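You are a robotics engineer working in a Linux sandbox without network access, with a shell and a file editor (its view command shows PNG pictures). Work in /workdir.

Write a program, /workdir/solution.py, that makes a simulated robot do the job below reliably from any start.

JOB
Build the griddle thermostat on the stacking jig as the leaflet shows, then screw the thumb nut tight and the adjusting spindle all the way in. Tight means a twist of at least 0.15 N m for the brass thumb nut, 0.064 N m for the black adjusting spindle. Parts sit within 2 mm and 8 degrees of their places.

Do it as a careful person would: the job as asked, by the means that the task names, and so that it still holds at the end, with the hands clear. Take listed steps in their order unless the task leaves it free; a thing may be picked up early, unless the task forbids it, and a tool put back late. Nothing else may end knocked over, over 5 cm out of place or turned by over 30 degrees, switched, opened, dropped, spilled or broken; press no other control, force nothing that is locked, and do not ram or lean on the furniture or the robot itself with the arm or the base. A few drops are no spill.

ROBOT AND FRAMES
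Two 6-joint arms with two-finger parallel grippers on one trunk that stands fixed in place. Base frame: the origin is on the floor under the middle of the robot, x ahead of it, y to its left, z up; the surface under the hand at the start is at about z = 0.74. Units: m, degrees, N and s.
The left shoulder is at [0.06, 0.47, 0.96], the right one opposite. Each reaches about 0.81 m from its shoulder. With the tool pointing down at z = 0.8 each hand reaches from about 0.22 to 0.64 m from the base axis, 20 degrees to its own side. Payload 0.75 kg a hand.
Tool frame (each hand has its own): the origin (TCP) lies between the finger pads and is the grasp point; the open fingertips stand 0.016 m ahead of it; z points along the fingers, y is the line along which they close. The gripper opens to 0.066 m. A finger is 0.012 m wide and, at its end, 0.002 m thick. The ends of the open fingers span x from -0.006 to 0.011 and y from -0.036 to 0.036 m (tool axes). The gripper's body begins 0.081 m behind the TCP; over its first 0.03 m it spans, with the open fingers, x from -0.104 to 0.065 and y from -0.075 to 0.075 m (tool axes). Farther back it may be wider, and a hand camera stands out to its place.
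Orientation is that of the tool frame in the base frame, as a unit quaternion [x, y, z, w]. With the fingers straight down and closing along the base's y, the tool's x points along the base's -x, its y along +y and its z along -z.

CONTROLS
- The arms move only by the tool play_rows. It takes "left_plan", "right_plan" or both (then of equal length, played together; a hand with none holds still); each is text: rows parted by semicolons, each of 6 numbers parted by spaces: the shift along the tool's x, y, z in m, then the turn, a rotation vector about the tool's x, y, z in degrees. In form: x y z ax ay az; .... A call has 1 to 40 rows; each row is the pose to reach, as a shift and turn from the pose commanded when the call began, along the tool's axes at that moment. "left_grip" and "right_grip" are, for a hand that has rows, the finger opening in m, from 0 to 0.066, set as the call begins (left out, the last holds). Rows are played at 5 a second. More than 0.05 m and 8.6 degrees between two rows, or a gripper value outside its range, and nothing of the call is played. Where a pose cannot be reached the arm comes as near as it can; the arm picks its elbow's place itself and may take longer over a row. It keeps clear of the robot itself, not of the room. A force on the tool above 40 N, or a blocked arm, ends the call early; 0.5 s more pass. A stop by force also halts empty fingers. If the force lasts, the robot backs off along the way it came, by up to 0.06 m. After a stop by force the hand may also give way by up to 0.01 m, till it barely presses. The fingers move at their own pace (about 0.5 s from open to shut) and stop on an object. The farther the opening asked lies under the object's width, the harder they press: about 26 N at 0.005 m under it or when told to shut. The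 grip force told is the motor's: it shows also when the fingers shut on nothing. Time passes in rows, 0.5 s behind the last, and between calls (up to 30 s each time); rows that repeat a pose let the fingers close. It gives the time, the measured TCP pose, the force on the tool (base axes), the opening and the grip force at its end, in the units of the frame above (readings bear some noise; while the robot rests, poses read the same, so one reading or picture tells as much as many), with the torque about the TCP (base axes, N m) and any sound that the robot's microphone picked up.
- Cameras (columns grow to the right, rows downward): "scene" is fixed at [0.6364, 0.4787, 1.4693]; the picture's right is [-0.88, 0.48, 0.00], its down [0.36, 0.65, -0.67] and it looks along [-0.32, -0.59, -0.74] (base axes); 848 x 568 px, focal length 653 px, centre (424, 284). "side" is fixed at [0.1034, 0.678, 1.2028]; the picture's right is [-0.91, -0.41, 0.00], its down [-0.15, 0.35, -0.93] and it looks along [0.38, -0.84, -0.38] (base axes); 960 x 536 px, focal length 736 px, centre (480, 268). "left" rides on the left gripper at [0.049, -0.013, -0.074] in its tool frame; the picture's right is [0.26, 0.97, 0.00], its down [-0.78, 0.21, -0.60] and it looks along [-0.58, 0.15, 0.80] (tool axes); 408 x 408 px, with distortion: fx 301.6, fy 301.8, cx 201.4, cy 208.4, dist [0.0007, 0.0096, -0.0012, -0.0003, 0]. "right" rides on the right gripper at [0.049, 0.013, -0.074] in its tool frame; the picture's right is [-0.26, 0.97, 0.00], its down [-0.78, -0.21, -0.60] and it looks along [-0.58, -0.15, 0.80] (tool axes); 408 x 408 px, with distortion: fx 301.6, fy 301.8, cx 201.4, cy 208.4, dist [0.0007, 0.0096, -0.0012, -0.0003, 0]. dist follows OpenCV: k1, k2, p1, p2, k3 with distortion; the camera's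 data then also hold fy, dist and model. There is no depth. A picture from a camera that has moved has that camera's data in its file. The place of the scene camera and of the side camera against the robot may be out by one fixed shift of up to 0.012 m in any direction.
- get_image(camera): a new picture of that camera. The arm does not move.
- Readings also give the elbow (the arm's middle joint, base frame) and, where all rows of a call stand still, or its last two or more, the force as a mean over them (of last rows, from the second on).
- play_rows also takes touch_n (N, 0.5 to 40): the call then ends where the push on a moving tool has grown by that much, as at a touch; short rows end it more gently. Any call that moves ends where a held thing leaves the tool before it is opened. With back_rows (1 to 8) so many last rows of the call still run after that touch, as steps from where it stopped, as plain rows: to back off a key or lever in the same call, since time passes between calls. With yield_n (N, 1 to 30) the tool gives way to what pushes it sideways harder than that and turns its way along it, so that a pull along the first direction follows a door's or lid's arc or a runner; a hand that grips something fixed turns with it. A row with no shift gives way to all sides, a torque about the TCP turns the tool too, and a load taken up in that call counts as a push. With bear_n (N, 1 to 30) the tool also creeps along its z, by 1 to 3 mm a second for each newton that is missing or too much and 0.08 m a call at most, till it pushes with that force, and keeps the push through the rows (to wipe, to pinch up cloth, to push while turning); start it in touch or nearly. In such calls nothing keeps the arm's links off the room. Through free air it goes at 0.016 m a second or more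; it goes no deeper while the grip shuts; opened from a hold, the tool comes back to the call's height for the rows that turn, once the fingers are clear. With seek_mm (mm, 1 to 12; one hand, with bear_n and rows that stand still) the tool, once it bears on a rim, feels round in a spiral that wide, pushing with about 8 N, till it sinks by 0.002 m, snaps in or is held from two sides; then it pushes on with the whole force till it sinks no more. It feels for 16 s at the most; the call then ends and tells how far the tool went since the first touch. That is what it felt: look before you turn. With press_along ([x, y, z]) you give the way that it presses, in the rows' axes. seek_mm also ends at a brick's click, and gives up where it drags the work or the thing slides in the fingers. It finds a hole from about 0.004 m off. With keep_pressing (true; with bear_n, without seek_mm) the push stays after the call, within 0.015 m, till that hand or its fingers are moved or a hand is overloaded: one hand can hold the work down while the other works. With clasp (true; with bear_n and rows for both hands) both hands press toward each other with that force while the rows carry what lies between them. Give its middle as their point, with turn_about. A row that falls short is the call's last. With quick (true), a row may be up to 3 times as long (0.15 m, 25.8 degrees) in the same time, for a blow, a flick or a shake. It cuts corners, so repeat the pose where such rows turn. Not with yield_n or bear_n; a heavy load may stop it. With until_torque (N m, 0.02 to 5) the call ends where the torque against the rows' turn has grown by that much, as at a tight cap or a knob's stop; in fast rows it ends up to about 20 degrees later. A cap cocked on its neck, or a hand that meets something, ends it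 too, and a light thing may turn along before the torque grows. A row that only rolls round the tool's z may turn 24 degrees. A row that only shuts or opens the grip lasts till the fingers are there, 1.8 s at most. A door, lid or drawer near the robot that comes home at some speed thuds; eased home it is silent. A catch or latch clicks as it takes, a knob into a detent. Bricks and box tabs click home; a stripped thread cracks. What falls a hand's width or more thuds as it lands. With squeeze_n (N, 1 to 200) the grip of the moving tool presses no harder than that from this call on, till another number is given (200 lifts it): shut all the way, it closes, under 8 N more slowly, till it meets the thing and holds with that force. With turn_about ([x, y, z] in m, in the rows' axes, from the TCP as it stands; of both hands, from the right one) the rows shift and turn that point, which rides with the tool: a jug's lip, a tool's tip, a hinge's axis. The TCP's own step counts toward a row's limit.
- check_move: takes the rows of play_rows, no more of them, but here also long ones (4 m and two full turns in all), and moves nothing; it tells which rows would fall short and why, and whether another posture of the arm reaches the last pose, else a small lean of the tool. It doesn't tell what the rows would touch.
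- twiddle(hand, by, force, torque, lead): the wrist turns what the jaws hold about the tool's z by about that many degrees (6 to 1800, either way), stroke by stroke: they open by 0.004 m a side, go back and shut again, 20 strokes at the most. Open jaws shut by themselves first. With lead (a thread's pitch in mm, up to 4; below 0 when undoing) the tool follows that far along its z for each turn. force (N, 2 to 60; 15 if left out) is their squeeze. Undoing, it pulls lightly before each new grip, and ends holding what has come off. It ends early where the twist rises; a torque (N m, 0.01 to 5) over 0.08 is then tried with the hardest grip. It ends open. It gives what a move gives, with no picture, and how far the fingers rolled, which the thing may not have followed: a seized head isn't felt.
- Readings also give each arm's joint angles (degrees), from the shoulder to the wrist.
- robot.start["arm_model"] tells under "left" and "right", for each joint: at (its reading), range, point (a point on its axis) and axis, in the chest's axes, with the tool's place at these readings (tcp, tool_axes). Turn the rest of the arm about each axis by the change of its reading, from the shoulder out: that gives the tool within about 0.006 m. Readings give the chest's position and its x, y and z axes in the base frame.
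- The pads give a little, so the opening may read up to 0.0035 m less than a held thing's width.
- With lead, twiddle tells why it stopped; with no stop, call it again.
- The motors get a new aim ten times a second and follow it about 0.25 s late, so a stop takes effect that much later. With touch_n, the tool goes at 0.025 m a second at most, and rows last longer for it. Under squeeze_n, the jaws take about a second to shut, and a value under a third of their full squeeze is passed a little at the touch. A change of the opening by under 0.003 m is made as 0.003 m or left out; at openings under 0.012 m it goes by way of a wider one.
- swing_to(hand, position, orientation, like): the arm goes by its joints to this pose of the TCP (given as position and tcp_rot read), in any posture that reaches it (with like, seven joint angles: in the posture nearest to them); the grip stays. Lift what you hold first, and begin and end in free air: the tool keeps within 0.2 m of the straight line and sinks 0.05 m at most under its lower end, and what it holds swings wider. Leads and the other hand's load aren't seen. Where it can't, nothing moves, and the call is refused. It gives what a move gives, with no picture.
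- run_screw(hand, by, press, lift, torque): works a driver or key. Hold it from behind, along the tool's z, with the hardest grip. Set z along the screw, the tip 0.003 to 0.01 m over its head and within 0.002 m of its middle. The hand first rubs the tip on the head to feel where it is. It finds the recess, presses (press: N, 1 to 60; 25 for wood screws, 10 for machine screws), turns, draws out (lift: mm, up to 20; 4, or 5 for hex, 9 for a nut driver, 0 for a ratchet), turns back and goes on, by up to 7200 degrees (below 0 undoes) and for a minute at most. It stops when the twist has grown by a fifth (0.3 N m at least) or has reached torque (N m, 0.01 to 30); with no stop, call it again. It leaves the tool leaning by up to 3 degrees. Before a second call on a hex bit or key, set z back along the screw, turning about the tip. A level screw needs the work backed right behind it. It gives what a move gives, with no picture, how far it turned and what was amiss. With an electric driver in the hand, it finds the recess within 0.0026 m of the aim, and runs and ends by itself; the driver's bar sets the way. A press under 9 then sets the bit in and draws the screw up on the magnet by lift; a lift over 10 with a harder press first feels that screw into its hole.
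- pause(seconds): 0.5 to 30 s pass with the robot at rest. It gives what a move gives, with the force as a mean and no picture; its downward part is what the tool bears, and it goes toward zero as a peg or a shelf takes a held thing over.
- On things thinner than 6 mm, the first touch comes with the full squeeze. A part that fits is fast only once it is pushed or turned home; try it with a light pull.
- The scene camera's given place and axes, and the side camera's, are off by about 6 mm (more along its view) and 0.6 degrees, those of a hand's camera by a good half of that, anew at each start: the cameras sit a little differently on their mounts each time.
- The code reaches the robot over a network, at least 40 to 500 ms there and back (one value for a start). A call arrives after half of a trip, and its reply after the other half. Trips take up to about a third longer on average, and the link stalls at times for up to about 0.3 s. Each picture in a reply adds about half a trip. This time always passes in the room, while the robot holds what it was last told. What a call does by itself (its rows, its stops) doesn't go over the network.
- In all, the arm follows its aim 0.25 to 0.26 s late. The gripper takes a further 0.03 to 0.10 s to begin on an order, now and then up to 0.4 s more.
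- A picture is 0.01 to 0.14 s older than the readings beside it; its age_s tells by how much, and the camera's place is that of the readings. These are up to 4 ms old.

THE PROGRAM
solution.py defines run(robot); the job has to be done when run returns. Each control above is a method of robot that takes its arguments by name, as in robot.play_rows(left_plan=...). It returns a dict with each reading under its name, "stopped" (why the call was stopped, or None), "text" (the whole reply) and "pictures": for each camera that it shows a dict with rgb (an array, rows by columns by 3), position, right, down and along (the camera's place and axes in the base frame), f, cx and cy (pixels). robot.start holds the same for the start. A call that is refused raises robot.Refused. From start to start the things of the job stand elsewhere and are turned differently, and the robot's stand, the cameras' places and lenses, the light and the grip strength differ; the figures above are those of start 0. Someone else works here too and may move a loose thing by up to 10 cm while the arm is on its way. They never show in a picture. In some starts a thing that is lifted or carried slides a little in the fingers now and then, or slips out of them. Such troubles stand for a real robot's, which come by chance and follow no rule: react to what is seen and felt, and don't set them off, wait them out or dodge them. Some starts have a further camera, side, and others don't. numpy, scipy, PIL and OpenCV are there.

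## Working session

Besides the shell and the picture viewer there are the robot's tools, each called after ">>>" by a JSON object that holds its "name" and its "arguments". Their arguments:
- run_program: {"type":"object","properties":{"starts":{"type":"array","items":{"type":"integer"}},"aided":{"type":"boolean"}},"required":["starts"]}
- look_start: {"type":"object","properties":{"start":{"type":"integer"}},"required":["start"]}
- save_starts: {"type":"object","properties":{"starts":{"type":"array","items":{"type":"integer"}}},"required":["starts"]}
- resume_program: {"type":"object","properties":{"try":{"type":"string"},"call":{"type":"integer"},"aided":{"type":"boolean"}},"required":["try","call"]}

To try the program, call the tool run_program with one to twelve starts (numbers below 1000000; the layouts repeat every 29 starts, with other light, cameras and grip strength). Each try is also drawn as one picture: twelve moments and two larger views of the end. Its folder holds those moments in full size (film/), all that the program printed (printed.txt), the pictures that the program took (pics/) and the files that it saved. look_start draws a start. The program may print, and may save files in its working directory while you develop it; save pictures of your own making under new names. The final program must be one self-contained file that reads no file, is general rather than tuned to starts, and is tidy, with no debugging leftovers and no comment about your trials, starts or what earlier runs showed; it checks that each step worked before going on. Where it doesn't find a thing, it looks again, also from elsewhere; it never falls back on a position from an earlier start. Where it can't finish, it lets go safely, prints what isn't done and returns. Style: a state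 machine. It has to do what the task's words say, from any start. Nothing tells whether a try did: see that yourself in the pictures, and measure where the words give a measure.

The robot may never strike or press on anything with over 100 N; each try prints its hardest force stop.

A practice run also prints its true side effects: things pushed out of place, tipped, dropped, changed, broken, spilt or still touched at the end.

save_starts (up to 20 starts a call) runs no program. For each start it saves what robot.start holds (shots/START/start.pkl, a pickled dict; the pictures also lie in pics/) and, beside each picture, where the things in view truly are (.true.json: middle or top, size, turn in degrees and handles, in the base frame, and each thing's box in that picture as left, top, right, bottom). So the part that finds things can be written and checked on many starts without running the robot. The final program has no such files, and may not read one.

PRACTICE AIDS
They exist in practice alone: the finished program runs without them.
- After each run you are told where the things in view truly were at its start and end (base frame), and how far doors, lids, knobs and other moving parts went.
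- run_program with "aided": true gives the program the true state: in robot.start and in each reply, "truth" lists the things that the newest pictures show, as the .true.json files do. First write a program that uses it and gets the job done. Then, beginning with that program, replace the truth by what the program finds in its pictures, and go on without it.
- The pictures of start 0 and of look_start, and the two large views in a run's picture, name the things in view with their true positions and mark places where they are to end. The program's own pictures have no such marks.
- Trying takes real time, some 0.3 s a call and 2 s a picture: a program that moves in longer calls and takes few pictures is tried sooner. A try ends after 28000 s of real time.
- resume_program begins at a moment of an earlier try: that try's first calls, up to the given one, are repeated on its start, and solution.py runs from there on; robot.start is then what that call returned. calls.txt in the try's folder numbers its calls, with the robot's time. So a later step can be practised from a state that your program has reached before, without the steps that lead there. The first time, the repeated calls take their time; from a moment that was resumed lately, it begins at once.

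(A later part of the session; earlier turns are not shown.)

>>> {"name": "run_program", "arguments": {"starts": [29,30]}}

```text
start 29: the program ran to its end; ended at 1710 s after 740 calls; force stops 0; side effects: none; picture: runs/024_start29/film.png
truly, at the start (base frame, m): stud bracket middle [0.36, -0.109, 0.762], turned -14.0 degrees; grey bimetal strip middle [0.43, 0.177, 0.762], turned -90.0 degrees; brown ceramic tube middle [0.395, -0.013, 0.753], turned -175.0 degrees; white ceramic ring middle [0.549, -0.11, 0.744], turned 30.0 degrees; brass contact spring middle [0.472, 0.184, 0.762], turned -90.0 degrees; white ceramic ring middle [0.366, -0.159, 0.744], turned 169.0 degrees; copper contact spring middle [0.319, 0.043, 0.746], turned 100.0 degrees; white ceramic ring middle [0.385, -0.309, 0.744], turned -8.0 degrees; steel top bridge middle [0.456, -0.235, 0.763], turned -88.0 degrees; brass thumb nut middle [0.587, -0.242, 0.746], turned -34.0 degrees; black adjusting spindle middle [0.528, 0.043, 0.749], turned 97.0 degrees; leaflet middle [0.712, 0.025, 0.873], turned -89.0 degrees
truly, at the end (base frame, m): stud bracket middle [0.493, -0.025, 0.776], turned -90.0 degrees; grey bimetal strip middle [0.492, -0.029, 0.761], turned -92.0 degrees; brown ceramic tube middle [0.493, -0.009, 0.771], turned 100.0 degrees; white ceramic ring middle [0.493, -0.009, 0.78], turned -28.0 degrees; brass contact spring middle [0.493, -0.016, 0.771], turned -92.0 degrees; white ceramic ring middle [0.493, -0.009, 0.762], turned 88.0 degrees; copper contact spring middle [0.492, -0.021, 0.778], turned -94.0 degrees; white ceramic ring middle [0.493, -0.009, 0.771], turned -97.0 degrees; steel top bridge middle [0.493, -0.037, 0.79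], turned -90.0 degrees; brass thumb nut middle [0.493, -0.009, 0.793], turned -121.0 degrees; black adjusting spindle middle [0.493, -0.053, 0.801], turned 57.0 degrees
left ['spindle'] n 740 cpu 100 repeats {'0locate': 4, '0plan': 4, '0pick': 4, '0route': 5, '0lay_down': 3, '0thread': 2, '10check': 11, '10screw': 10}

start 30: the program ran to its end; ended at 2655 s after 732 calls; force stops 0; side effects: none; picture: runs/024_start30/film.png
truly, at the start (base frame, m): stud bracket middle [0.507, -0.122, 0.762], turned -155.0 degrees; grey bimetal strip middle [0.43, 0.177, 0.762], turned -90.0 degrees; brown ceramic tube middle [0.427, 0.052, 0.753], turned 12.0 degrees; white ceramic ring middle [0.475, 0.071, 0.744], turned 49.0 degrees; brass contact spring middle [0.472, 0.184, 0.762], turned -90.0 degrees; white ceramic ring middle [0.364, -0.276, 0.744], turned 97.0 degrees; copper contact spring middle [0.31, 0.068, 0.746], turned 100.0 degrees; white ceramic ring middle [0.586, -0.061, 0.744], turned -68.0 degrees; steel top bridge middle [0.475, -0.23, 0.763], turned -69.0 degrees; brass thumb nut middle [0.217, -0.056, 0.746], turned -111.0 degrees; black adjusting spindle middle [0.349, -0.04, 0.749], turned -94.0 degrees
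truly, at the end (base frame, m): stud bracket middle [0.492, -0.025, 0.776], turned -91.0 degrees; grey bimetal strip middle [0.492, -0.029, 0.761], turned -92.0 degrees; brown ceramic tube middle [0.492, -0.008, 0.771], turned 150.0 degrees; white ceramic ring middle [0.492, -0.009, 0.78], turned 119.0 degrees; brass contact spring middle [0.492, -0.016, 0.771], turned -91.0 degrees; white ceramic ring middle [0.492, -0.009, 0.762], turned 44.0 degrees; copper contact spring middle [0.492, -0.02, 0.778], turned -91.0 degrees; white ceramic ring middle [0.492, -0.009, 0.771], turned -1.0 degrees; steel top bridge middle [0.491, -0.037, 0.789], turned -92.0 degrees; brass thumb nut middle [0.492, -0.009, 0.792], turned -66.0 degrees; black adjusting spindle middle [0.491, -0.053, 0.795], turned 8.0 degrees
left [] n 732 cpu 91 repeats {}
```

```bash
cd /workdir
grep -v "glide\|look" runs/024_start30/log.txt | cut -c1-230 | grep -v "^== \(choose\|locate\|plan\|route\|pick\|lower\|check\)\|finds\|find 1 in 2" | awk '/STROKE/{printf "%s ",$4;next}{print}' | head -120
```

```text
== start n0 t0 cpu1 bracket 
== survey_fixtures n2 t2 cpu1 bracket 
   find 1 in 18 : jig [494.3 -11.2 760.1] y-89 t0 2.9s
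   find 1 in 18 : leaflet [748.0 -7.0 873.0] y-84 t0 1.0s
   find 2 in 18 : rack [468.6 188.4 748.9] y-89 t0; tray [497.1 -218.0 755.3] y-90 t0 4.5s
== survey_parts n42 t128 cpu16 bracket 
   find 11 in 22 : ring [587.3 -45.7 744.1] y-3 t0; copper [309.3 77.1 747.1] y101 t4; brass [469.1 196.4 763.1] y-89 t0; ring [473.6 84.4 745.1] y-153 t2; bracket [509.0 -108.8 762.6] y-154 t0; bimetal [427.1 188.8 762.4] y-89 t1
   carry goal right score -0.2 tip [0.0 0.0 20.0] z [-0.12  0.21 -0.97] w6 to [492.7 3.9 754.3] y-89
   carry goal right score -0.2 tip [-0.3 0.6 19.6] z [-0.12  0.21 -0.97] w6 to [492.7 3.9 754.3] y-89
== thread n67 t234 cpu48 bracket bracket
    dip True trims 4 [-0.7 -0.6 -4.5] F [-7.2 -9.7 1.6]
CHECK bracket match 0.65 [-0.27 -0.29  0.06  0.05  0.06 -0.3 ]
   carry goal left score -2.3 tip [14.0 0.0 -1.3] z [ 0.34 -0.   -0.94] w16 to [492.5 3.7 760.7] y-88
   carry goal left score -2.4 tip [13.8 -0.0 -1.9] z [ 0.34  0.01 -0.94] w16 to [492.5 3.7 760.7] y-88
== thread n103 t309 cpu51 bimetal bimetal
    dip True trims 4 [-1.7 1.1 -6.6] F [-8.2 8.4 1.7]
CHECK bimetal match 0.72 [ 0.5  -0.15  0.11 -0.05 -1.33  0.19]
   carry goal left score -0.1 tip [0.0 0.0 14.0] z [-0.24  0.   -0.97] w12 to [492.4 3.6 757.9] y101
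   carry goal left score -0.0 tip [-0.1 0.1 13.2] z [-0.22 -0.01 -0.97] w12 to [492.4 3.7 757.9] y111
== thread n141 t376 cpu53 tube tube
    dip False trims 4 [0.6 -0.9 -1.6] F [2.4 -3.3 4.8]
    dip False trims 5 [2.0 -0.9 -0.4] F [-7.8 9.0 3.9]
    dip True trims 3 [-0.9 1.1 -7.0] F [-8.1 8.5 1.3]
CHECK tube match 0.75 [-0.03  0.04 -0.    0.48  0.65 -0.72]
   carry goal right score -0.5 tip [0.0 0.0 3.2] z [-0.24  0.   -0.97] w22 to [492.8 4.0 757.9] y-149
   carry goal right score -0.1 tip [0.0 0.1 2.9] z [-0.26  0.01 -0.96] w22 to [492.7 4.0 757.9] y-99
== thread n195 t476 cpu55 ring ring
    dip True trims 4 [-0.2 -0.3 -3.0] F [-2.1 -1.4 2.2]
CHECK ring match 0.88 [ 0.47  0.57  0.05 -1.17  0.48 -0.04]
   carry goal left score -2.3 tip [14.0 0.0 -1.3] z [ 0.34 -0.   -0.94] w16 to [492.6 3.8 769.9] y-89
   carry goal left score -2.8 tip [13.6 -0.1 -2.8] z [ 0.35 -0.   -0.94] w16 to [492.6 3.8 769.9] y-89
== thread n232 t557 cpu58 brass brass
    dip False trims 0 [0.5 -0.5 0.5] F [-8.7 8.8 5.3]
    dip False trims 1 [0.9 -1.2 0.7] F [4.6 -3.8 7.4]
    dip True trims 1 [-0.2 -0.3 -2.6] F [1.3 -1.0 2.7]
CHECK brass match 0.82 [ 0.32 -0.5   0.29 -0.07 -1.48  0.05]
   carry goal right score -4.8 tip [0.0 0.0 3.2] z [-0.42  0.   -0.91] w22 to [492.5 4.2 767.0] y-88
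   carry goal right score -0.6 tip [-0.7 0.0 6.4] z [-0.43  0.03 -0.9 ] w22 to [492.5 4.1 767.0] y-88
== thread n276 t652 cpu61 ring ring
    dip False trims 5 [-0.9 -0.9 -1.5] F [-6.8 -5.6 3.6]
    dip True trims 5 [-0.4 -0.7 -1.8] F [-2.2 -2.6 3.8]
CHECK ring match 0.89 [ 0.6  -0.12  0.47  0.51  1.14  0.09]
   carry goal left score -3.3 tip [-25.4 0.0 3.2] z [ 0.    0.24 -0.97] w1 to [492.5 4.0 775.0] y-88
   carry goal left score -0.1 tip [-25.5 -0.4 3.1] z [-0.01  0.23 -0.97] w1 to [492.5 4.0 775.0] y-88
== thread n322 t752 cpu65 copper copper
    dip True trims 2 [-1.2 1.0 -6.0] F [-6.8 7.6 1.6]
CHECK copper match 0.84 [ 0.55  0.3   0.57 -0.42 -1.25 -1.02]
   carry goal left score -0.1 tip [0.0 0.0 3.2] z [-0.24  0.   -0.97] w22 to [492.7 3.8 776.1] y111
   carry goal left score -0.1 tip [1.7 0.0 1.9] z [-0.25 -0.01 -0.97] w22 to [492.7 3.8 776.1] y101
== thread n356 t823 cpu67 ring ring
    dip False trims 1 [1.0 -1.7 -0.4] F [4.5 -3.8 5.9]
    dip True trims 2 [-0.5 1.1 -7.3] F [-5.8 5.1 2.4]
CHECK ring match 0.86 [ 0.13 -0.49  0.17  0.27 -0.92  0.62]
   carry goal right score -0.8 tip [22.0 0.0 -1.8] z [-0.24  0.   -0.97] w16 to [492.7 3.8 784.3] y-89
   carry goal right score -0.1 tip [22.0 -0.0 -1.6] z [-0.25 -0.   -0.97] w16 to [492.7 3.8 784.3] y-89
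== thread n394 t898 cpu71 bridge bridge
    dip True trims 5 [-1.9 -0.8 -3.9] F [-5.1 -3.7 1.5]
CHECK bridge match 0.71 [ 0.34  0.69  0.07  0.24 -0.14  0.01]
   carry goal left score -0.3 tip [0.0 0.0 6.0] z [-0.24  0.   -0.97] w24 to [492.7 3.6 792.8] y151
   carry goal left score -0.1 tip [0.4 -0.0 6.1] z [-0.25  0.01 -0.97] w24 to [492.7 3.6 792.8] y111
== thread n431 t973 cpu74 nut nut
    dip False trims 5 [2.1 -1.9 -0.3] F [-2.3 1.6 4.7]
    dip True trims 1 [-0.4 0.4 -5.7] F [-1.8 2.3 3.2]
CHECK nut match 0.83 [ 0.23  0.17  0.07 -0.3   0.75 -0.15]
== screw n457 t1019 cpu75 nut nut
38.24 37.89 37.78 37.44 37.10 36.74 36.39 36.05 35.71 35.37 35.03 34.71 34.36 34.02 33.65 33.31 32.96 32.92    !! n508 stopped in row 21 (left hand): the torque grew by the amount asked; the commanded pose is now the measured one ['stopped in row 21 (left hand): the torque grew by the amount asked; the commanded pose is now the measured
stop stopped in row 21 (left hand): the torque grew by the amount asked; the commanded pose is now the measured one
32.71    !! n511 stopped in row 9 (left hand): the torque grew by the amount asked; the commanded pose is now the measured one ['stopped in row 9 (left hand): the torque grew by the amount asked; the commanded pose is now the measured o
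stop stopped in row 9 (left hand): the torque grew by the amount asked; the commanded pose is now the measured one
32.67 32.70    carry goal left score -2.3 tip [0.0 0.0 28.0] z [-0.5   0.   -0.87] w25 to [493.5 -39.7 789.7] y101
   carry goal left score -0.7 tip [-0.8 0.2 28.0] z [-0.49 -0.01 -0.87] w25 to [493.6 -39.7 789.7] y101
== thread n532 t1366 cpu80 spindle spindle
    dip True trims 4 [-1.9 -0.1 -4.3] F [-8.1 8.1 3.2]
CHECK spindle match 0.86 [ 0.05  0.06 -2.34 -0.45  0.23 -0.35]
== screw n553 t1404 cpu82 spindle spindle
30.65 30.26 29.75 29.36 28.96 28.63 28.24 27.85 27.44 27.05 26.66 26.28 25.88 25.49 25.15 24.75 24.36 24.86 24.47 24.07 24.67 24.28 23.88 24.71 24.32 23.93 24.68 24.29 23.90 24.73 24.34 23.94 24.77 24.38 23.99 24.71    !! n647 stopped in row 15 (right hand): the torque grew by the amount asked; the commanded pose is now the measured one ['stopped in row 15 (right hand): the torque grew by the amount asked; the commanded pose is now the measur
stop stopped in row 15 (right hand): the torque grew by the amount asked; the commanded pose is now the measured one
24.57 24.18 24.85 24.45 24.06 24.86 24.46 24.07 24.76 24.37 23.98 24.81 24.42 24.03 24.83 24.43 24.04 24.84 24.45 24.06 24.83 24.44 24.04 24.81 24.41 24.02 24.83 24.44 24.05 24.94 24.55 24.16 24.93    !! n725 stopped in row 15 (right hand): the torque grew by the amount asked; the commanded pose is now the measured one ['stopped in row 15 (right hand): the torque grew by the amount asked; the commanded pose is now the measur
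stop stopped in row 15 (right hand): the torque grew by the amount asked; the commanded pose is now the measured one
24.79 24.40 == finish n731 t2647 cpu91  spindle
```

```bash
cd /workdir && L=runs/024_start29/log.txt; grep -n "^== " $L | sed -n '4,36p' | awk '{printf "%s %s %s %s; ",$1,$2,$3,$4}'; echo; grep "carry\|^thread\|^pick\|^lower\|!!" $L | head -14 | cut -c1-200; awk '/== thread.*spindle/{f=1} f' $L | head -42 | cut -c1-200
```

```text
8:== choose n51 t161; 9:== locate n51 t161; 16:== plan n55 t198; 18:== pick n55 t198; 29:== route n68 t231; 31:== lay_down n68 t231; 38:== choose n76 t256; 39:== locate n76 t256; 46:== plan n80 t264; 48:== pick n80 t264; 58:== route n92 t293; 60:== thread n92 t293; 93:== route n165 t402; 95:== lay_down n165 t402; 102:== choose n172 t420; 103:== locate n172 t420; 110:== plan n176 t427; 112:== pick n176 t427; 121:== route n186 t446; 123:== lay_down n186 t446; 130:== choose n194 t465; 131:== locate n194 t465; 138:== plan n198 t472; 140:== pick n198 t472; 151:== route n210 t495; 153:== thread n210 t495; 162:== lower n221 t513; 167:== check n226 t519; 171:== choose n229 t528; 172:== locate n229 t528; 179:== plan n234 t544; 181:== pick n234 t544; 190:== route n244 t564; 
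   carry table left score -3.0 tip [-3.4 0.0 29.1] z [-0.97  0.   -0.26] w25 to [526.6 80.0 742.1] y29
   carry table left score -0.4 tip [-4.0 0.2 29.9] z [-0.97  0.   -0.25] w25 to [526.6 80.0 742.1] y29
   carry goal right score -0.3 tip [0.0 0.0 20.0] z [-0.12  0.21 -0.97] w6 to [502.4 -7.2 754.0] y-89
   carry goal right score -0.3 tip [0.1 -0.1 19.4] z [-0.12  0.21 -0.97] w6 to [502.4 -7.2 754.0] y-89
   carry table right score 0.1 tip [0.0 -0.2 20.2] z [-0.09  0.15 -0.98] w6 to [486.0 -120.0 740.0] y180
   carry goal right score -0.3 tip [0.0 0.0 20.0] z [-0.12  0.21 -0.97] w6 to [502.4 -7.1 754.0] y-89
   carry table right score -0.1 tip [-0.1 0.1 19.4] z [-0.12  0.21 -0.97] w6 to [486.0 -120.0 740.0] y180
   carry goal right score -0.3 tip [0.0 0.0 20.0] z [-0.12  0.21 -0.97] w6 to [502.4 -7.1 754.0] y-89
   carry goal right score -1.1 tip [-0.1 0.1 20.4] z [-0.12  0.2  -0.97] w6 to [502.4 -7.1 753.9] y-89
   carry goal left score -3.1 tip [14.0 0.0 -0.6] z [ 0.5  -0.   -0.87] w16 to [502.5 -7.2 760.4] y-90
   carry goal left score -2.3 tip [13.9 -0.0 -0.4] z [ 0.49 -0.01 -0.87] w16 to [502.5 -7.2 760.4] y-90
   carry goal right score -0.4 tip [0.0 0.0 14.0] z [-0.24  0.   -0.97] w12 to [502.9 -7.6 757.6] y-149
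   carry goal right score -0.1 tip [0.4 -0.0 13.6] z [-0.25  0.01 -0.97] w12 to [502.9 -7.6 757.6] y-109
   carry goal right score -0.6 tip [0.0 0.0 3.2] z [-0.34  0.   -0.94] w22 to [502.8 -7.6 757.6] y-89
== thread n638 t1519 cpu89 spindle spindle
    glide n639 l err [-0.8 0.9 0.8 0.1 0.1 -0.0] F [0.3 -1.3 -0.8] op 25.0 ease 38
    glide n641 l err [-1.2 0.8 0.3 0.1 0.2 -0.2] F [-2.7 1.3 -2.0] op 25.0 ease 18
    look 262 l cam [-0.2 -0.0 -0.1 0.0 -0.1 0.0] part [0.0 -0.0 0.1 0.1 0.1 0.1] bridg 0.29 nut 0.23 *spind 0.75
    glide n643 l err [-1.5 1.7 -1.8 0.3 0.2 -0.2] F [-3.8 3.7 -0.6] op 25.0 ease 18
    look 263 l cam [-0.3 0.1 -0.1 0.0 -0.1 0.0] part [0.0 -0.0 0.1 0.1 0.0 0.1] bridg 0.13 nut 0.34 *spind 0.79
    glide n645 l err [-1.1 1.2 1.0 0.2 0.2 0.2] F [-4.8 6.5 -1.4] op 25.0 ease 19
    look 264 l cam [-0.1 0.0 0.1 -0.0 -0.1 0.0] part [0.0 0.0 0.1 0.0 0.0 0.0] bridg 0.19 *spind 0.78
    dip False trims 1 [0.4 -0.1 -0.7] F [0.2 0.5 2.1]
    glide n649 l err [-0.4 1.0 -2.1 0.2 -0.0 0.0] F [4.0 -5.7 -1.1] op 25.0 ease 18
    look 265 l cam [0.0 -0.2 0.1 0.0 -0.1 0.0] part [0.0 0.0 0.0 0.0 0.1 -0.0] *spind 0.78
    dip False trims 5 [1.0 0.1 -0.6] F [0.3 -2.0 2.6]
    glide n657 l err [-0.6 1.5 -2.4 0.1 0.2 0.2] F [3.9 -4.4 -1.3] op 25.0 ease 18
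    look 266 l cam [-0.1 0.0 0.0 0.0 -0.0 -0.0] part [0.0 0.0 -0.0 -0.1 0.1 -0.0] *spind 0.78
    dip True trims 2 [-0.0 1.1 -3.2] F [-4.5 4.5 2.1]
== lower n661 t1556 cpu91 spindle spindle
    look 267 l cam [-0.1 0.1 -0.1 0.0 -0.0 -0.0] part [0.0 -0.0 0.0 -0.0 0.0 -0.0] *spind 0.79
    glide n663 l err [0.2 0.3 1.0 -0.0 -0.1 0.2] F [-9.2 10.8 0.5] op 25.0 ease 19
    look 268 l cam [-0.1 0.0 0.1 -0.0 0.0 -0.0] part [0.0 0.0 -0.1 -0.1 0.0 -0.1] *spind 0.80
    glide n666 l err [0.1 -0.4 2.4 -0.4 -0.3 0.1] F [7.5 -8.6 0.4] op 30.9 ease 17
== check n666 t1562 cpu91 spindle spindle
    look 269 l cam [0.1 0.0 0.1 -0.0 -0.0 0.0] part [0.1 0.1 -2.5 -0.9 1.1 -0.0] bimet 0.25 coppe 0.23 *spind 0.84
    look 270 l cam [-0.2 -0.3 0.1 0.0 0.1 0.0] part [-0.2 -0.1 -2.1 0.1 -0.2 -0.0] ring 0.35 *spind 0.55
CHECK spindle match 0.84 [-0.06  0.02 -4.61 -0.84  0.93 -0.01]
== screw n669 t1568 cpu91 spindle spindle
    glide n672 r err [0.7 -0.9 1.6 -0.0 -0.3 -0.2] F [13.1 9.0 -1.5] op 33.9 ease 9
    look 271 r cam [0.5 0.5 0.2 0.1 -0.1 -0.2] part [-0.0 -0.0 0.0 0.0 -0.0 0.0] jig 0.31 bimet 0.32 brass 0.25 ring 0.15 ring 0.19 bridg 0.33 nut 0.24 *spind 0.28
== check n673 t1584 cpu92 spindle spindle
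    look 272 r cam [0.0 0.0 0.1 -0.0 -0.0 -0.0] part [-0.4 -0.2 0.4 1.4 -2.4 0.0] jig 0.31 bimet 0.28 brass 0.27 ring 0.11 ring 0.11 bridg 0.35 nut 0.28 *spind 0.67
    look 273 r cam [-0.2 -0.3 -0.0 0.0 -0.0 0.1] part [0.1 0.1 0.1 0.0 -0.1 -0.0] *spind 0.61
CHECK spindle match 0.67 [-0.37 -0.06 -4.08  0.57 -1.54 -0.01]
== screw n676 t1589 cpu92 spindle spindle
    glide n678 r err [-0.6 -0.2 -0.1 -0.2 0.2 0.2] F [-9.6 -6.6 0.0] op 33.9 ease 9
    look 274 r cam [0.3 0.4 0.1 0.1 -0.2 -0.3] part [0.0 0.0 -0.0 -0.0 -0.0 0.0] jig 0.24 brack 0.13 bimet 0.23 brass 0.18 ring 0.16 ring 0.10 bridg 0.32 nut 0.18 *spind 0.26
== check n679 t1595 cpu93 spindle spindle
    look 275 r cam [0.0 -0.1 -0.1 0.0 -0.0 -0.1] part [-0.5 -0.2 0.1 0.0 -0.8 0.0] jig 0.34 brack 0.25 bimet 0.22 ring 0.06 ring 0.16 bridg 0.35 nut 0.22 *spind 0.68
    look 276 r cam [-0.3 -0.2 0.0 0.0 -0.0 0.1] part [0.2 0.1 0.3 0.1 -0.2 -0.0] *spind 0.55
CHECK spindle match 0.68 [-0.67 -0.19 -3.63  0.67 -2.57  0.01]
== screw n682 t1600 cpu93 spindle spindle
    glide n684 r err [-0.3 -0.4 -0.2 -0.2 0.3 0.0] F [-10.4 -8.1 -0.8] op 33.9 ease 9
    look 277 r cam [0.6 0.6 0.2 0.1 -0.2 -0.3] part [-0.2 -0.2 -0.1 -0.3 0.4 0.0] jig 0.26 brack 0.13 bimet 0.29 brass 0.20 ring 0.21 ring 0.14 nut 0.19 *spind 0.68
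    glide n686 r err [-0.5 -1.8 -2.8 -0.2 0.2 0.2] F [-5.0 -3.0 1.7] op 33.9 ease 14
```

```bash
cd /workdir && wc -l src/*.py dev/*.py
```

```text
   109 src/a_base.py
   172 src/b_shape.py
   138 src/c_view.py
    83 src/d_things.py
   204 src/e_belief.py
   190 src/f_arm.py
   313 src/g_plan.py
   294 src/h_search.py
   244 src/i_bench.py
   378 src/j_job.py
    36 dev/arm.py
   110 dev/ba.py
    23 dev/ba2.py
    20 dev/ba3.py
    29 dev/fing.py
    58 dev/fing2.py
    56 dev/geo.py
   159 dev/harness.py
    26 dev/kf.py
    25 dev/kf2.py
    46 dev/kin.py
    27 dev/leaf.py
    38 dev/lib.py
    80 dev/live.py
    12 dev/lk.py
    21 dev/plot.py
    15 dev/show.py
    33 dev/sid.py
    23 dev/sid2.py
    13 dev/sv.py
    16 dev/t1.py
    13 dev/t10.py
     7 dev/t11.py
     5 dev/t12.py
    19 dev/t13.py
    14 dev/t14.py
    20 dev/t15.py
    13 dev/t16.py
    11 dev/t17.py
    32 dev/t18.py
    15 dev/t19.py
    18 dev/t2.py
    17 dev/t20.py
    32 dev/t21.py
     8 dev/t3.py
    10 dev/t4.py
     8 dev/t5.py
    14 dev/t6.py
    16 dev/t7.py
    10 dev/t8.py
     9 dev/t9.py
  3282 total
```

```bash
cd /workdir && cat src/j_job.py
```

```text
# ---------------------------------------------------------------- the job

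class Step:
    """One step of the leaflet. In mm on the jig: the part's seat, the mouth it must find, and the highest thing under it."""

    def __init__(self, kind, seat, mouth, top=44, along=0, lead=0):
        self.kind, self.seat, self.mouth, self.top = kind, seat * MM, mouth * MM, top * MM
        self.along, self.lead = along * MM, np.array([lead * MM, 0, 0])


STEPS = (Step('bracket', 0, 5.6, 25.5, lead=-22), Step('bimetal', 2.5, 44), Step('tube', 3.7, 44),
         Step('ring', 3.7, 29.7), Step('brass', 11.7, 29.7), Step('ring', 12.8, 29.7), Step('copper', 20.8, 29.7),
         Step('ring', 21.9, 29.7), Step('bridge', 30.1, 44), Step('nut', 38.6, 44),
         Step('spindle', 35.5, 41.7, 41.7, along=44))
# For what is screwed: its height when home, the fingertips' height on it (mm) and the squeeze (N).
SCREWED = {'nut': (32.55, 5.5, 200), 'spindle': (23.7, 28, 12)}


class Job:
    """The state machine. Each state is a method that gives the next state."""

    def __init__(self, robot):
        self.bench = Bench(robot)
        self.belief, self.things, self.arms = self.bench.belief, self.bench.things, self.bench.arms
        self.steps, self.visits, self.shunned = list(STEPS), {}, []
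        self.part = self.carry = self.arm = None

    def run(self):
        state = self.start
        while state:
            key = len(self.steps), state.__name__
            self.visits[key] = self.visits.get(key, 0) + 1
            if self.visits[key] > PATIENCE.get(state.__name__, 10):
                state = self.give_up
            try:
                state = self.enter(state)
            except Stuck as trouble:
                print('%s: %s' % (state.__name__, trouble))
                state = None if state == self.give_up else self.recover

    def enter(self, state):
        return state()

    # What the states go by.

    def loose(self):
        return [t for t in self.things if not t.fixed]

    def step_of(self, part):
        return next(s for s in self.steps if s.kind == part.kind)

    def seat(self, step, height=None):
        """The pose of a step's part on the stack, on its seat or at another height."""
        jig = self.bench.known('jig')[0].T
        brackets = [t.T for t in self.bench.known('bracket') if t.fixed]
        base = brackets[0] if brackets else jig
        guides = apply(jig, [0.026, 0, 0]) - base[:3, 3]
        yaw = np.arctan2(guides[1], guides[0]) if step.kind in STRIPS[:3] else yaw_of(base)
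        T = pose([*base[:2, 3], jig[2, 3]], rot_z(yaw)) @ pose([step.along, 0, step.seat if height is None else height])
        if step.kind == 'spindle':
            for bridge in (t for t in self.bench.known('bridge') if t.fixed):
                T[:2, 3] = apply(bridge.T, [step.along, 0, 0])[:2]
        return T

    def tool_for(self, height):
        """The tool's pose that brings the held part to this height over the jig, turned as planned."""
        spin = pose(self.spin[:3, 3] * [1, 1, 0] + UP * self.spin[2, 3] * (self.spin[2, 2] < 0), self.spin[:3, :3])
        return self.seat(self.steps[0], height) @ spin @ inv(self.part.own)

    def gripping(self):
        return self.arm.opening > self.width - min(5 * MM, self.width / 2) or self.width < 3 * MM

    def watch(self):
        if not self.gripping() or self.bench.watch(self.part) < 0.25:
            raise Stuck('the %s is not in the hand as it should be' % self.part.kind)

    def take_hold(self, arm, width):
        """Shuts the jaws on the part, which they draw to their middle."""
        self.arm, self.width = arm, width
        arm.jaws(0, squeeze_n=200)
        own = inv(arm.tool) @ self.part.T
        own[1, 3] -= apply(own @ self.grip.T, TIP)[1] - TIP[1]
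        self.belief.put(self.part, own, spread_of((1, 0.5, 1), (3, 4, 2)), holder=arm)

    def let_go(self, T, sigma, on=None):
        self.arm.jaws(self.width + RELEASE_PLAY)
        self.belief.put(self.part, T, sigma, on=on)
        self.bench.rise(self.arm)

    def close_in(self, arm, goal, away):
        """Brings the open hand to a pose that goes with the part's, looking on the way. False if it does not show."""
        for distance in (0.04, 0.014):
            arm.glide(shifted(goal(), away * distance))
            if self.bench.look(arm).get(self.part, 0) < 0.35:
                return False
        arm.glide(shifted(goal(), away * 0.004), 0.004)
        for _ in range(3):
            arm.glide(shifted(goal(), away * -0.0003), 0.002)
            miss = gap(arm.tool, goal())[:3]
            if norm(cross(miss, away)) < 1.2 * MM and -1.5 * MM < miss @ away < 0.7 * MM:
                break
        return True

    # The states.

    def start(self):
        for arm in self.arms:
            arm.anchor()
        return self.survey_fixtures

    def survey_fixtures(self):
        """Finds the jig, the holders and the leaflet, and learns from them how far the arms' readings are off."""
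        bench = self.bench
        for thing in list(self.things):
            self.belief.drop(thing)
        self.shots = bench.sweep()
        if not bench.find_jig(self.shots):
            return self.survey_fixtures
        bench.calibrate(self.shots, afresh=True)
        bench.find(['leaflet'], self.shots, -1)
        bench.seek(['tray', 'rack'], self.shots, 0.35, 2)
        bench.calibrate(self.shots, afresh=True)
        return self.survey_parts

    def survey_parts(self):
        bench = self.bench
        for part in self.loose():
            self.belief.drop(part)
        shots, self.shots = self.shots, []
        if not shots:
            shots = bench.sweep()
            bench.calibrate(shots)
        for holder in bench.known('tray') + bench.known('rack'):
            more = [shot for view in ((5, 0), (25, 45)) for shot in bench.shoot(holder.T[:3, 3], 0.21, *view)]
            bench.calibrate(more)
            shots += more
        bench.seek([s.kind for s in self.steps], shots, 0.5, 5)
        bench.calibrate(shots, afresh=len(self.steps) == len(STEPS))
        return self.choose

    def choose(self):
        """Picks the part to move next: one that lies on the jig, or else the next step's."""
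        if not self.steps:
            return self.finish
        jig, loose = self.bench.known('jig')[0], self.loose()
        wanted = [t for t in loose if t.kind == self.steps[0].kind]
        on_jig = [t for t in loose if jig.shape.solids[0].depth(apply(inv(jig.T), t.shape.P @ t.T[:3, :3].T + t.T[:3, 3])
                                                                * [1, 1, 0]).min() < 3 * MM
                  and apply(t.T, t.shape.hull)[:, 2].max() > jig.T[2, 3] + MM and t.kind not in ('tube',)]
        if not wanted:
            return self.survey_parts

        def crowding(part):
            return norm(apply(part.T, part.shape.P[::8])[:, None] - cloud_of(
                [t for t in self.things if t is not part], part.T[:3, 3], 1)[::3]).min()

        self.part = (on_jig or [max(wanted, key=crowding)])[0]
        return self.locate

    def locate(self):
        self.part = self.bench.find_again(self.part)
        return self.plan if self.part else self.survey_parts

    def plan(self):
        step = self.step_of(self.part)
        self.carry = plan_carry(self.arms, self.part, self.seat(step), self.things, step is self.steps[0], self.shunned)
        return self.pick if self.carry else self.locate

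    def pick(self):
        arm, part, self.grip = self.carry.arm, self.part, self.carry.grip
        self.arm = arm
        if part.kind in ROUND:
            self.belief.put(part, self.carry.start, spread_of((1, 1, 0.15), 0.2) if abs(part.T[2, 2]) > 0.999
                            else spread_of(1, 2))
        self.belief.loosen(part, spread_of((1.5, 1.5, 0), (0, 0, 2 * (abs(part.T[2, 2]) < 0.999 or part.kind not in ROUND))))
        self.bench.travel(arm, self.bench.over(arm, shifted(part.T @ self.grip.T, 0.04 * UP)), self.grip.width + PICK_PLAY)
        if not self.close_in(arm, lambda: part.T @ self.grip.T, UP):
            return self.locate
        self.shunned.append(self.grip)
        self.take_hold(arm, self.grip.width)
        if self.gripping():
            arm.glide(shifted(arm.tool, 0.03 * UP), 0.006)
        self.watch()
        self.shunned.pop()
        return self.hand_over if self.carry.route == 'hand' else self.route

    def hand_over(self):
        """Passes the part to the other hand, which takes it from its upper side."""
        giver, taker, part, width = self.arm, self.bench.other(self.arm), self.part, self.width
        self.grip, air = plan_handover(taker, part, width, self.seat(self.step_of(part)), self.things)
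        if self.grip is None:
            return self.route
        self.bench.travel(giver, air @ inv(part.own))
        self.watch()
        self.bench.swing(taker, part.T @ self.grip.T @ pose([0, 0, -0.07]), self.grip.width + PICK_PLAY)
        self.bench.look(taker)
        if not self.close_in(taker, lambda: part.T @ self.grip.T, -taker.tool[:3, 2]):
            taker.glide(taker.tool @ pose([0, 0, -0.06]))
            return self.hand_over
        self.take_hold(taker, self.grip.width)
        giver.jaws(width + PICK_PLAY)
        giver.glide(giver.tool @ pose([0, 0, -0.07]))
        self.bench.park(giver)
        self.watch()
        return self.route

    def route(self):
        """Decides, from how the part lies in the hand, whether it can go on the stack or must be laid down."""
        step = self.step_of(self.part)
        direct = step is self.steps[0] and self.visits[len(self.steps), 'route'] % 4 > 0
        self.carry = plan_placing(self.arms, self.part, self.width, self.seat(step), self.things, direct)
        if self.carry is None:
            return self.give_up
        self.spin = inv(self.seat(step)) @ self.carry.to
        return self.thread if self.carry.route == 'goal' else self.lay_down

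    def lay_down(self):
        arm, part, place = self.arm, self.part, self.carry.to
        self.bench.travel(arm, self.bench.over(arm, place @ inv(part.own)))
        self.watch()
        for height in (12, 4, -1):
            arm.glide(shifted(place, UP * height * MM) @ inv(part.own), 0.004)
        self.let_go(shifted(place, (part.T[:3, 3] - place[:3, 3]) * [1, 1, 0]), spread_of((1, 1, 0.3), (0.5, 0.5, 2)))
        return self.choose

    def thread(self):
        """Brings the part over the stack and feels it onto the stud, the tube, the pin or into the boss."""
        arm, part, step = self.arm, self.part, self.steps[0]
        self.bench.travel(arm, self.bench.over(arm, self.tool_for(step.top + 0.025)))
        for height in (0.025, 0.008):
            arm.glide(self.tool_for(step.top + height))
            self.watch()
        for attempt in range(9):
            arm.glide(self.tool_for(step.mouth + 0.003 + 0.002 * (part.kind == 'bracket')), 0.004)
            self.watch()
            aside = 0.5 * MM * (attempt > 2) * rot_z(attempt * 2.4)[:, 0]
            if self.dip(apply(self.seat(step, step.mouth), step.lead) + aside):
                return self.lower
        self.bench.rise(arm)
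        return self.route

    def dip(self, mouth):
        """Lines the part up by the finest joints and lowers it by the shoulder alone. True if it went past the mouth."""
        arm, part = self.arm, self.part
        lead = self.steps[0].lead + (2 * part.shape.centre if self.spin[2, 2] < 0 else 0)
        for trims_left in range(5, -1, -1):
            point = apply(part.T, lead)
            J = arm.effect(point)[:3, :6]
            third = max((2, 3, 4), key=lambda k: abs(np.linalg.det(J[:, [0, 1, k]])) * (0.2 if k == 2 else 1))
            J = J[:, [0, 1, third]]
            turn = np.linalg.solve(J, mouth - point)
            miss, height = (np.abs(turn) * norm(J.T))[::2], point[2] - mouth[2]
            if not trims_left or miss.max() < 0.45 * MM and height > 0.3 * MM:
                break
            q = arm.q.copy()
            q[[0, third]] += turn[::2] * (miss > 0.3 * MM)
            height += J[2, ::2] @ turn[::2]
            if height < 0.8 * MM:
                q[1] += (2.5 * MM - height) / J[2, 1]
            arm.follow([q])
        q = arm.q.copy()
        q[1] -= (height + 4.5 * MM) / J[2, 1]
        arm.follow(np.linspace(arm.q, q, 5)[1:], rest=False)
        return apply(part.T, lead)[2] < mouth[2] - 1.7 * MM

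    def height_of_part(self):
        return apply(self.part.T, self.part.shape.centre)[2] - self.part.shape.centre[2] - self.bench.known('jig')[0].T[2, 3]

    def lower(self):
        """Takes the part down to its seat, rocking it where it hangs, and lets go of it there."""
        arm, part, step = self.arm, self.part, self.steps[0]
        spare = self.spin[2, 3] - (2 * part.shape.centre[2] if self.spin[2, 2] < 0 else 0)
        target = step.seat + spare
        self.watch()
        for height in np.arange(step.mouth - 0.014, target + 0.003, -0.012):
            arm.glide(self.tool_for(height), 0.003, rest=False)
        for attempt in range(4):
            for yaw in (1.2, -1.2) * (attempt > 0):
                T = turned_about(self.tool_for(target - 0.002), self.seat(step)[:3, 3], rot_z(yaw * attempt * DEG))
                arm.glide(T, 0.003, rest=False)
            arm.glide(self.tool_for(target - 0.001), 0.003, rest=False)
            self.belief.loosen(part, spread_of(0.3, 1.5))
            self.watch()
            if self.height_of_part() < target + 1.5 * MM:
                break
        else:
            self.bench.rise(arm)
            return self.route
        brackets = [t for t in self.bench.known('bracket') if t.fixed]
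        round_part = part.kind in ROUND
        self.let_go(self.seat(step), spread_of((0.3, 0.3, 0.5), (0.5, 0.5, 0.01 if round_part else 1.5)),
                    (brackets or self.bench.known('jig'))[0])
        for bracket in brackets:
            self.belief.loosen(bracket, spread_of((0.3, 0.3, 0), (0, 0, 0.5)))
        return self.check

    def check(self):
        """Looks whether the part sits where it should."""
        part, step = self.part, self.steps[0]
        self.belief.loosen(part, spread_of((0.3, 0.3, 1.5), (2, 2, 0)))
        match = self.bench.look(self.arm).get(part, 0)
        for shot in self.bench.shoot(self.seat(step)[:3, 3], 0.15, 40, 30, arms=[self.arm]):
            match = max(match, self.belief.observe(shot.view, shot.arm).get(part, 0))
        print('CHECK', part.kind, 'match %.2f' % match, gap(part.T, self.seat(step)) / spread_of(1, 1))
        part.fixed = True
        if part.kind in SCREWED:
            return self.screw
        self.steps.pop(0)
        return self.choose

    def screw(self):
        """Turns the nut or the spindle down stroke by stroke, till it is home and the fingers slip on it."""
        part, step = self.part, self.steps[0]
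        home, hold, squeeze = SCREWED[part.kind]
        strokes = Strokes(self.arms, part.kind, self.seat(step, home * MM), hold, [t for t in self.things if t is not part])
        arm, width = strokes.arm, strokes.grip.width
        self.arm = arm
        arc = np.linspace(strokes.arc[0], strokes.arc[-1], len(strokes.arc) // 2 + 1)

        def tools(angles, sink=0.0):
            return strokes.tools(self.seat(step, self.height_of_part() - sink)[:3, 3], angles)

        self.bench.travel(arm, self.bench.over(arm, shifted(tools(arc[:1])[0], 0.04 * UP)), width + PICK_PLAY)
        if not self.close_in(arm, lambda: tools(arc[:1])[0], UP):
            return self.check
        turned, stops = 0.0, 0
        for count in range(120):
            try:
                arm.follow(arm.path_through(tools(arc[1:], 0.002)), 0, wait=6, rest=False, squeeze_n=squeeze,
                           **({'until_torque': 0.2} if stops < 2 else {}))
            except Stuck as stop:
                print('stop', stop)
                stops += 1
            here = np.abs(arm.joints_for(tools(arc)) - arm.q).sum(1).argmin()
            arm.follow(arm.path_through(tools(arc[here::-1])), width + PICK_PLAY, wait=4, rest=False)
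            advance = min((arc[0] - arc[here]) / (2 * np.pi) * MM, max(self.height_of_part() - home * MM, 0))
            part.own = shifted(part.own, -UP * advance)
            self.belief.loosen(part, spread_of((0.1, 0.1, 0.25), (0.3, 0.3, 0)))
            if count % 3 == 2:
                self.bench.look(arm)
            print('STROKE', count, 'height %.2f' % (self.height_of_part() / MM))
            turned = turned + arc[0] - arc[here] if self.height_of_part() < (home + 0.5) * MM else 0
            if stops >= 2:
                stops += 1
            if stops > 3 or turned > 5 * np.pi:
                break
        arm.jaws(width + PICK_PLAY, squeeze_n=200)
        self.bench.rise(arm)
        self.steps.pop(0)
        return self.choose

    def recover(self):
        """After a move that went wrong: goes on with the part if it is still held, or else looks for it."""
        part = self.part
        if part and part.holder:
            if self.gripping() and self.bench.watch(part) > 0.25:
                self.bench.rise(self.arm)
                return self.route
            self.let_go(part.T, spread_of(3, 10))
        for arm in self.arms:
            self.bench.rise(arm)
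        return self.choose if self.bench.known('jig') else self.survey_fixtures

    def give_up(self):
        print('Not done:', ', '.join(step.kind for step in self.steps))
        return self.finish

    def finish(self):
        for arm in self.arms:
            self.bench.park(arm)
        return None


PATIENCE = {'survey_fixtures': 3, 'survey_parts': 4}


def run(robot):
    Job(robot).run()
```

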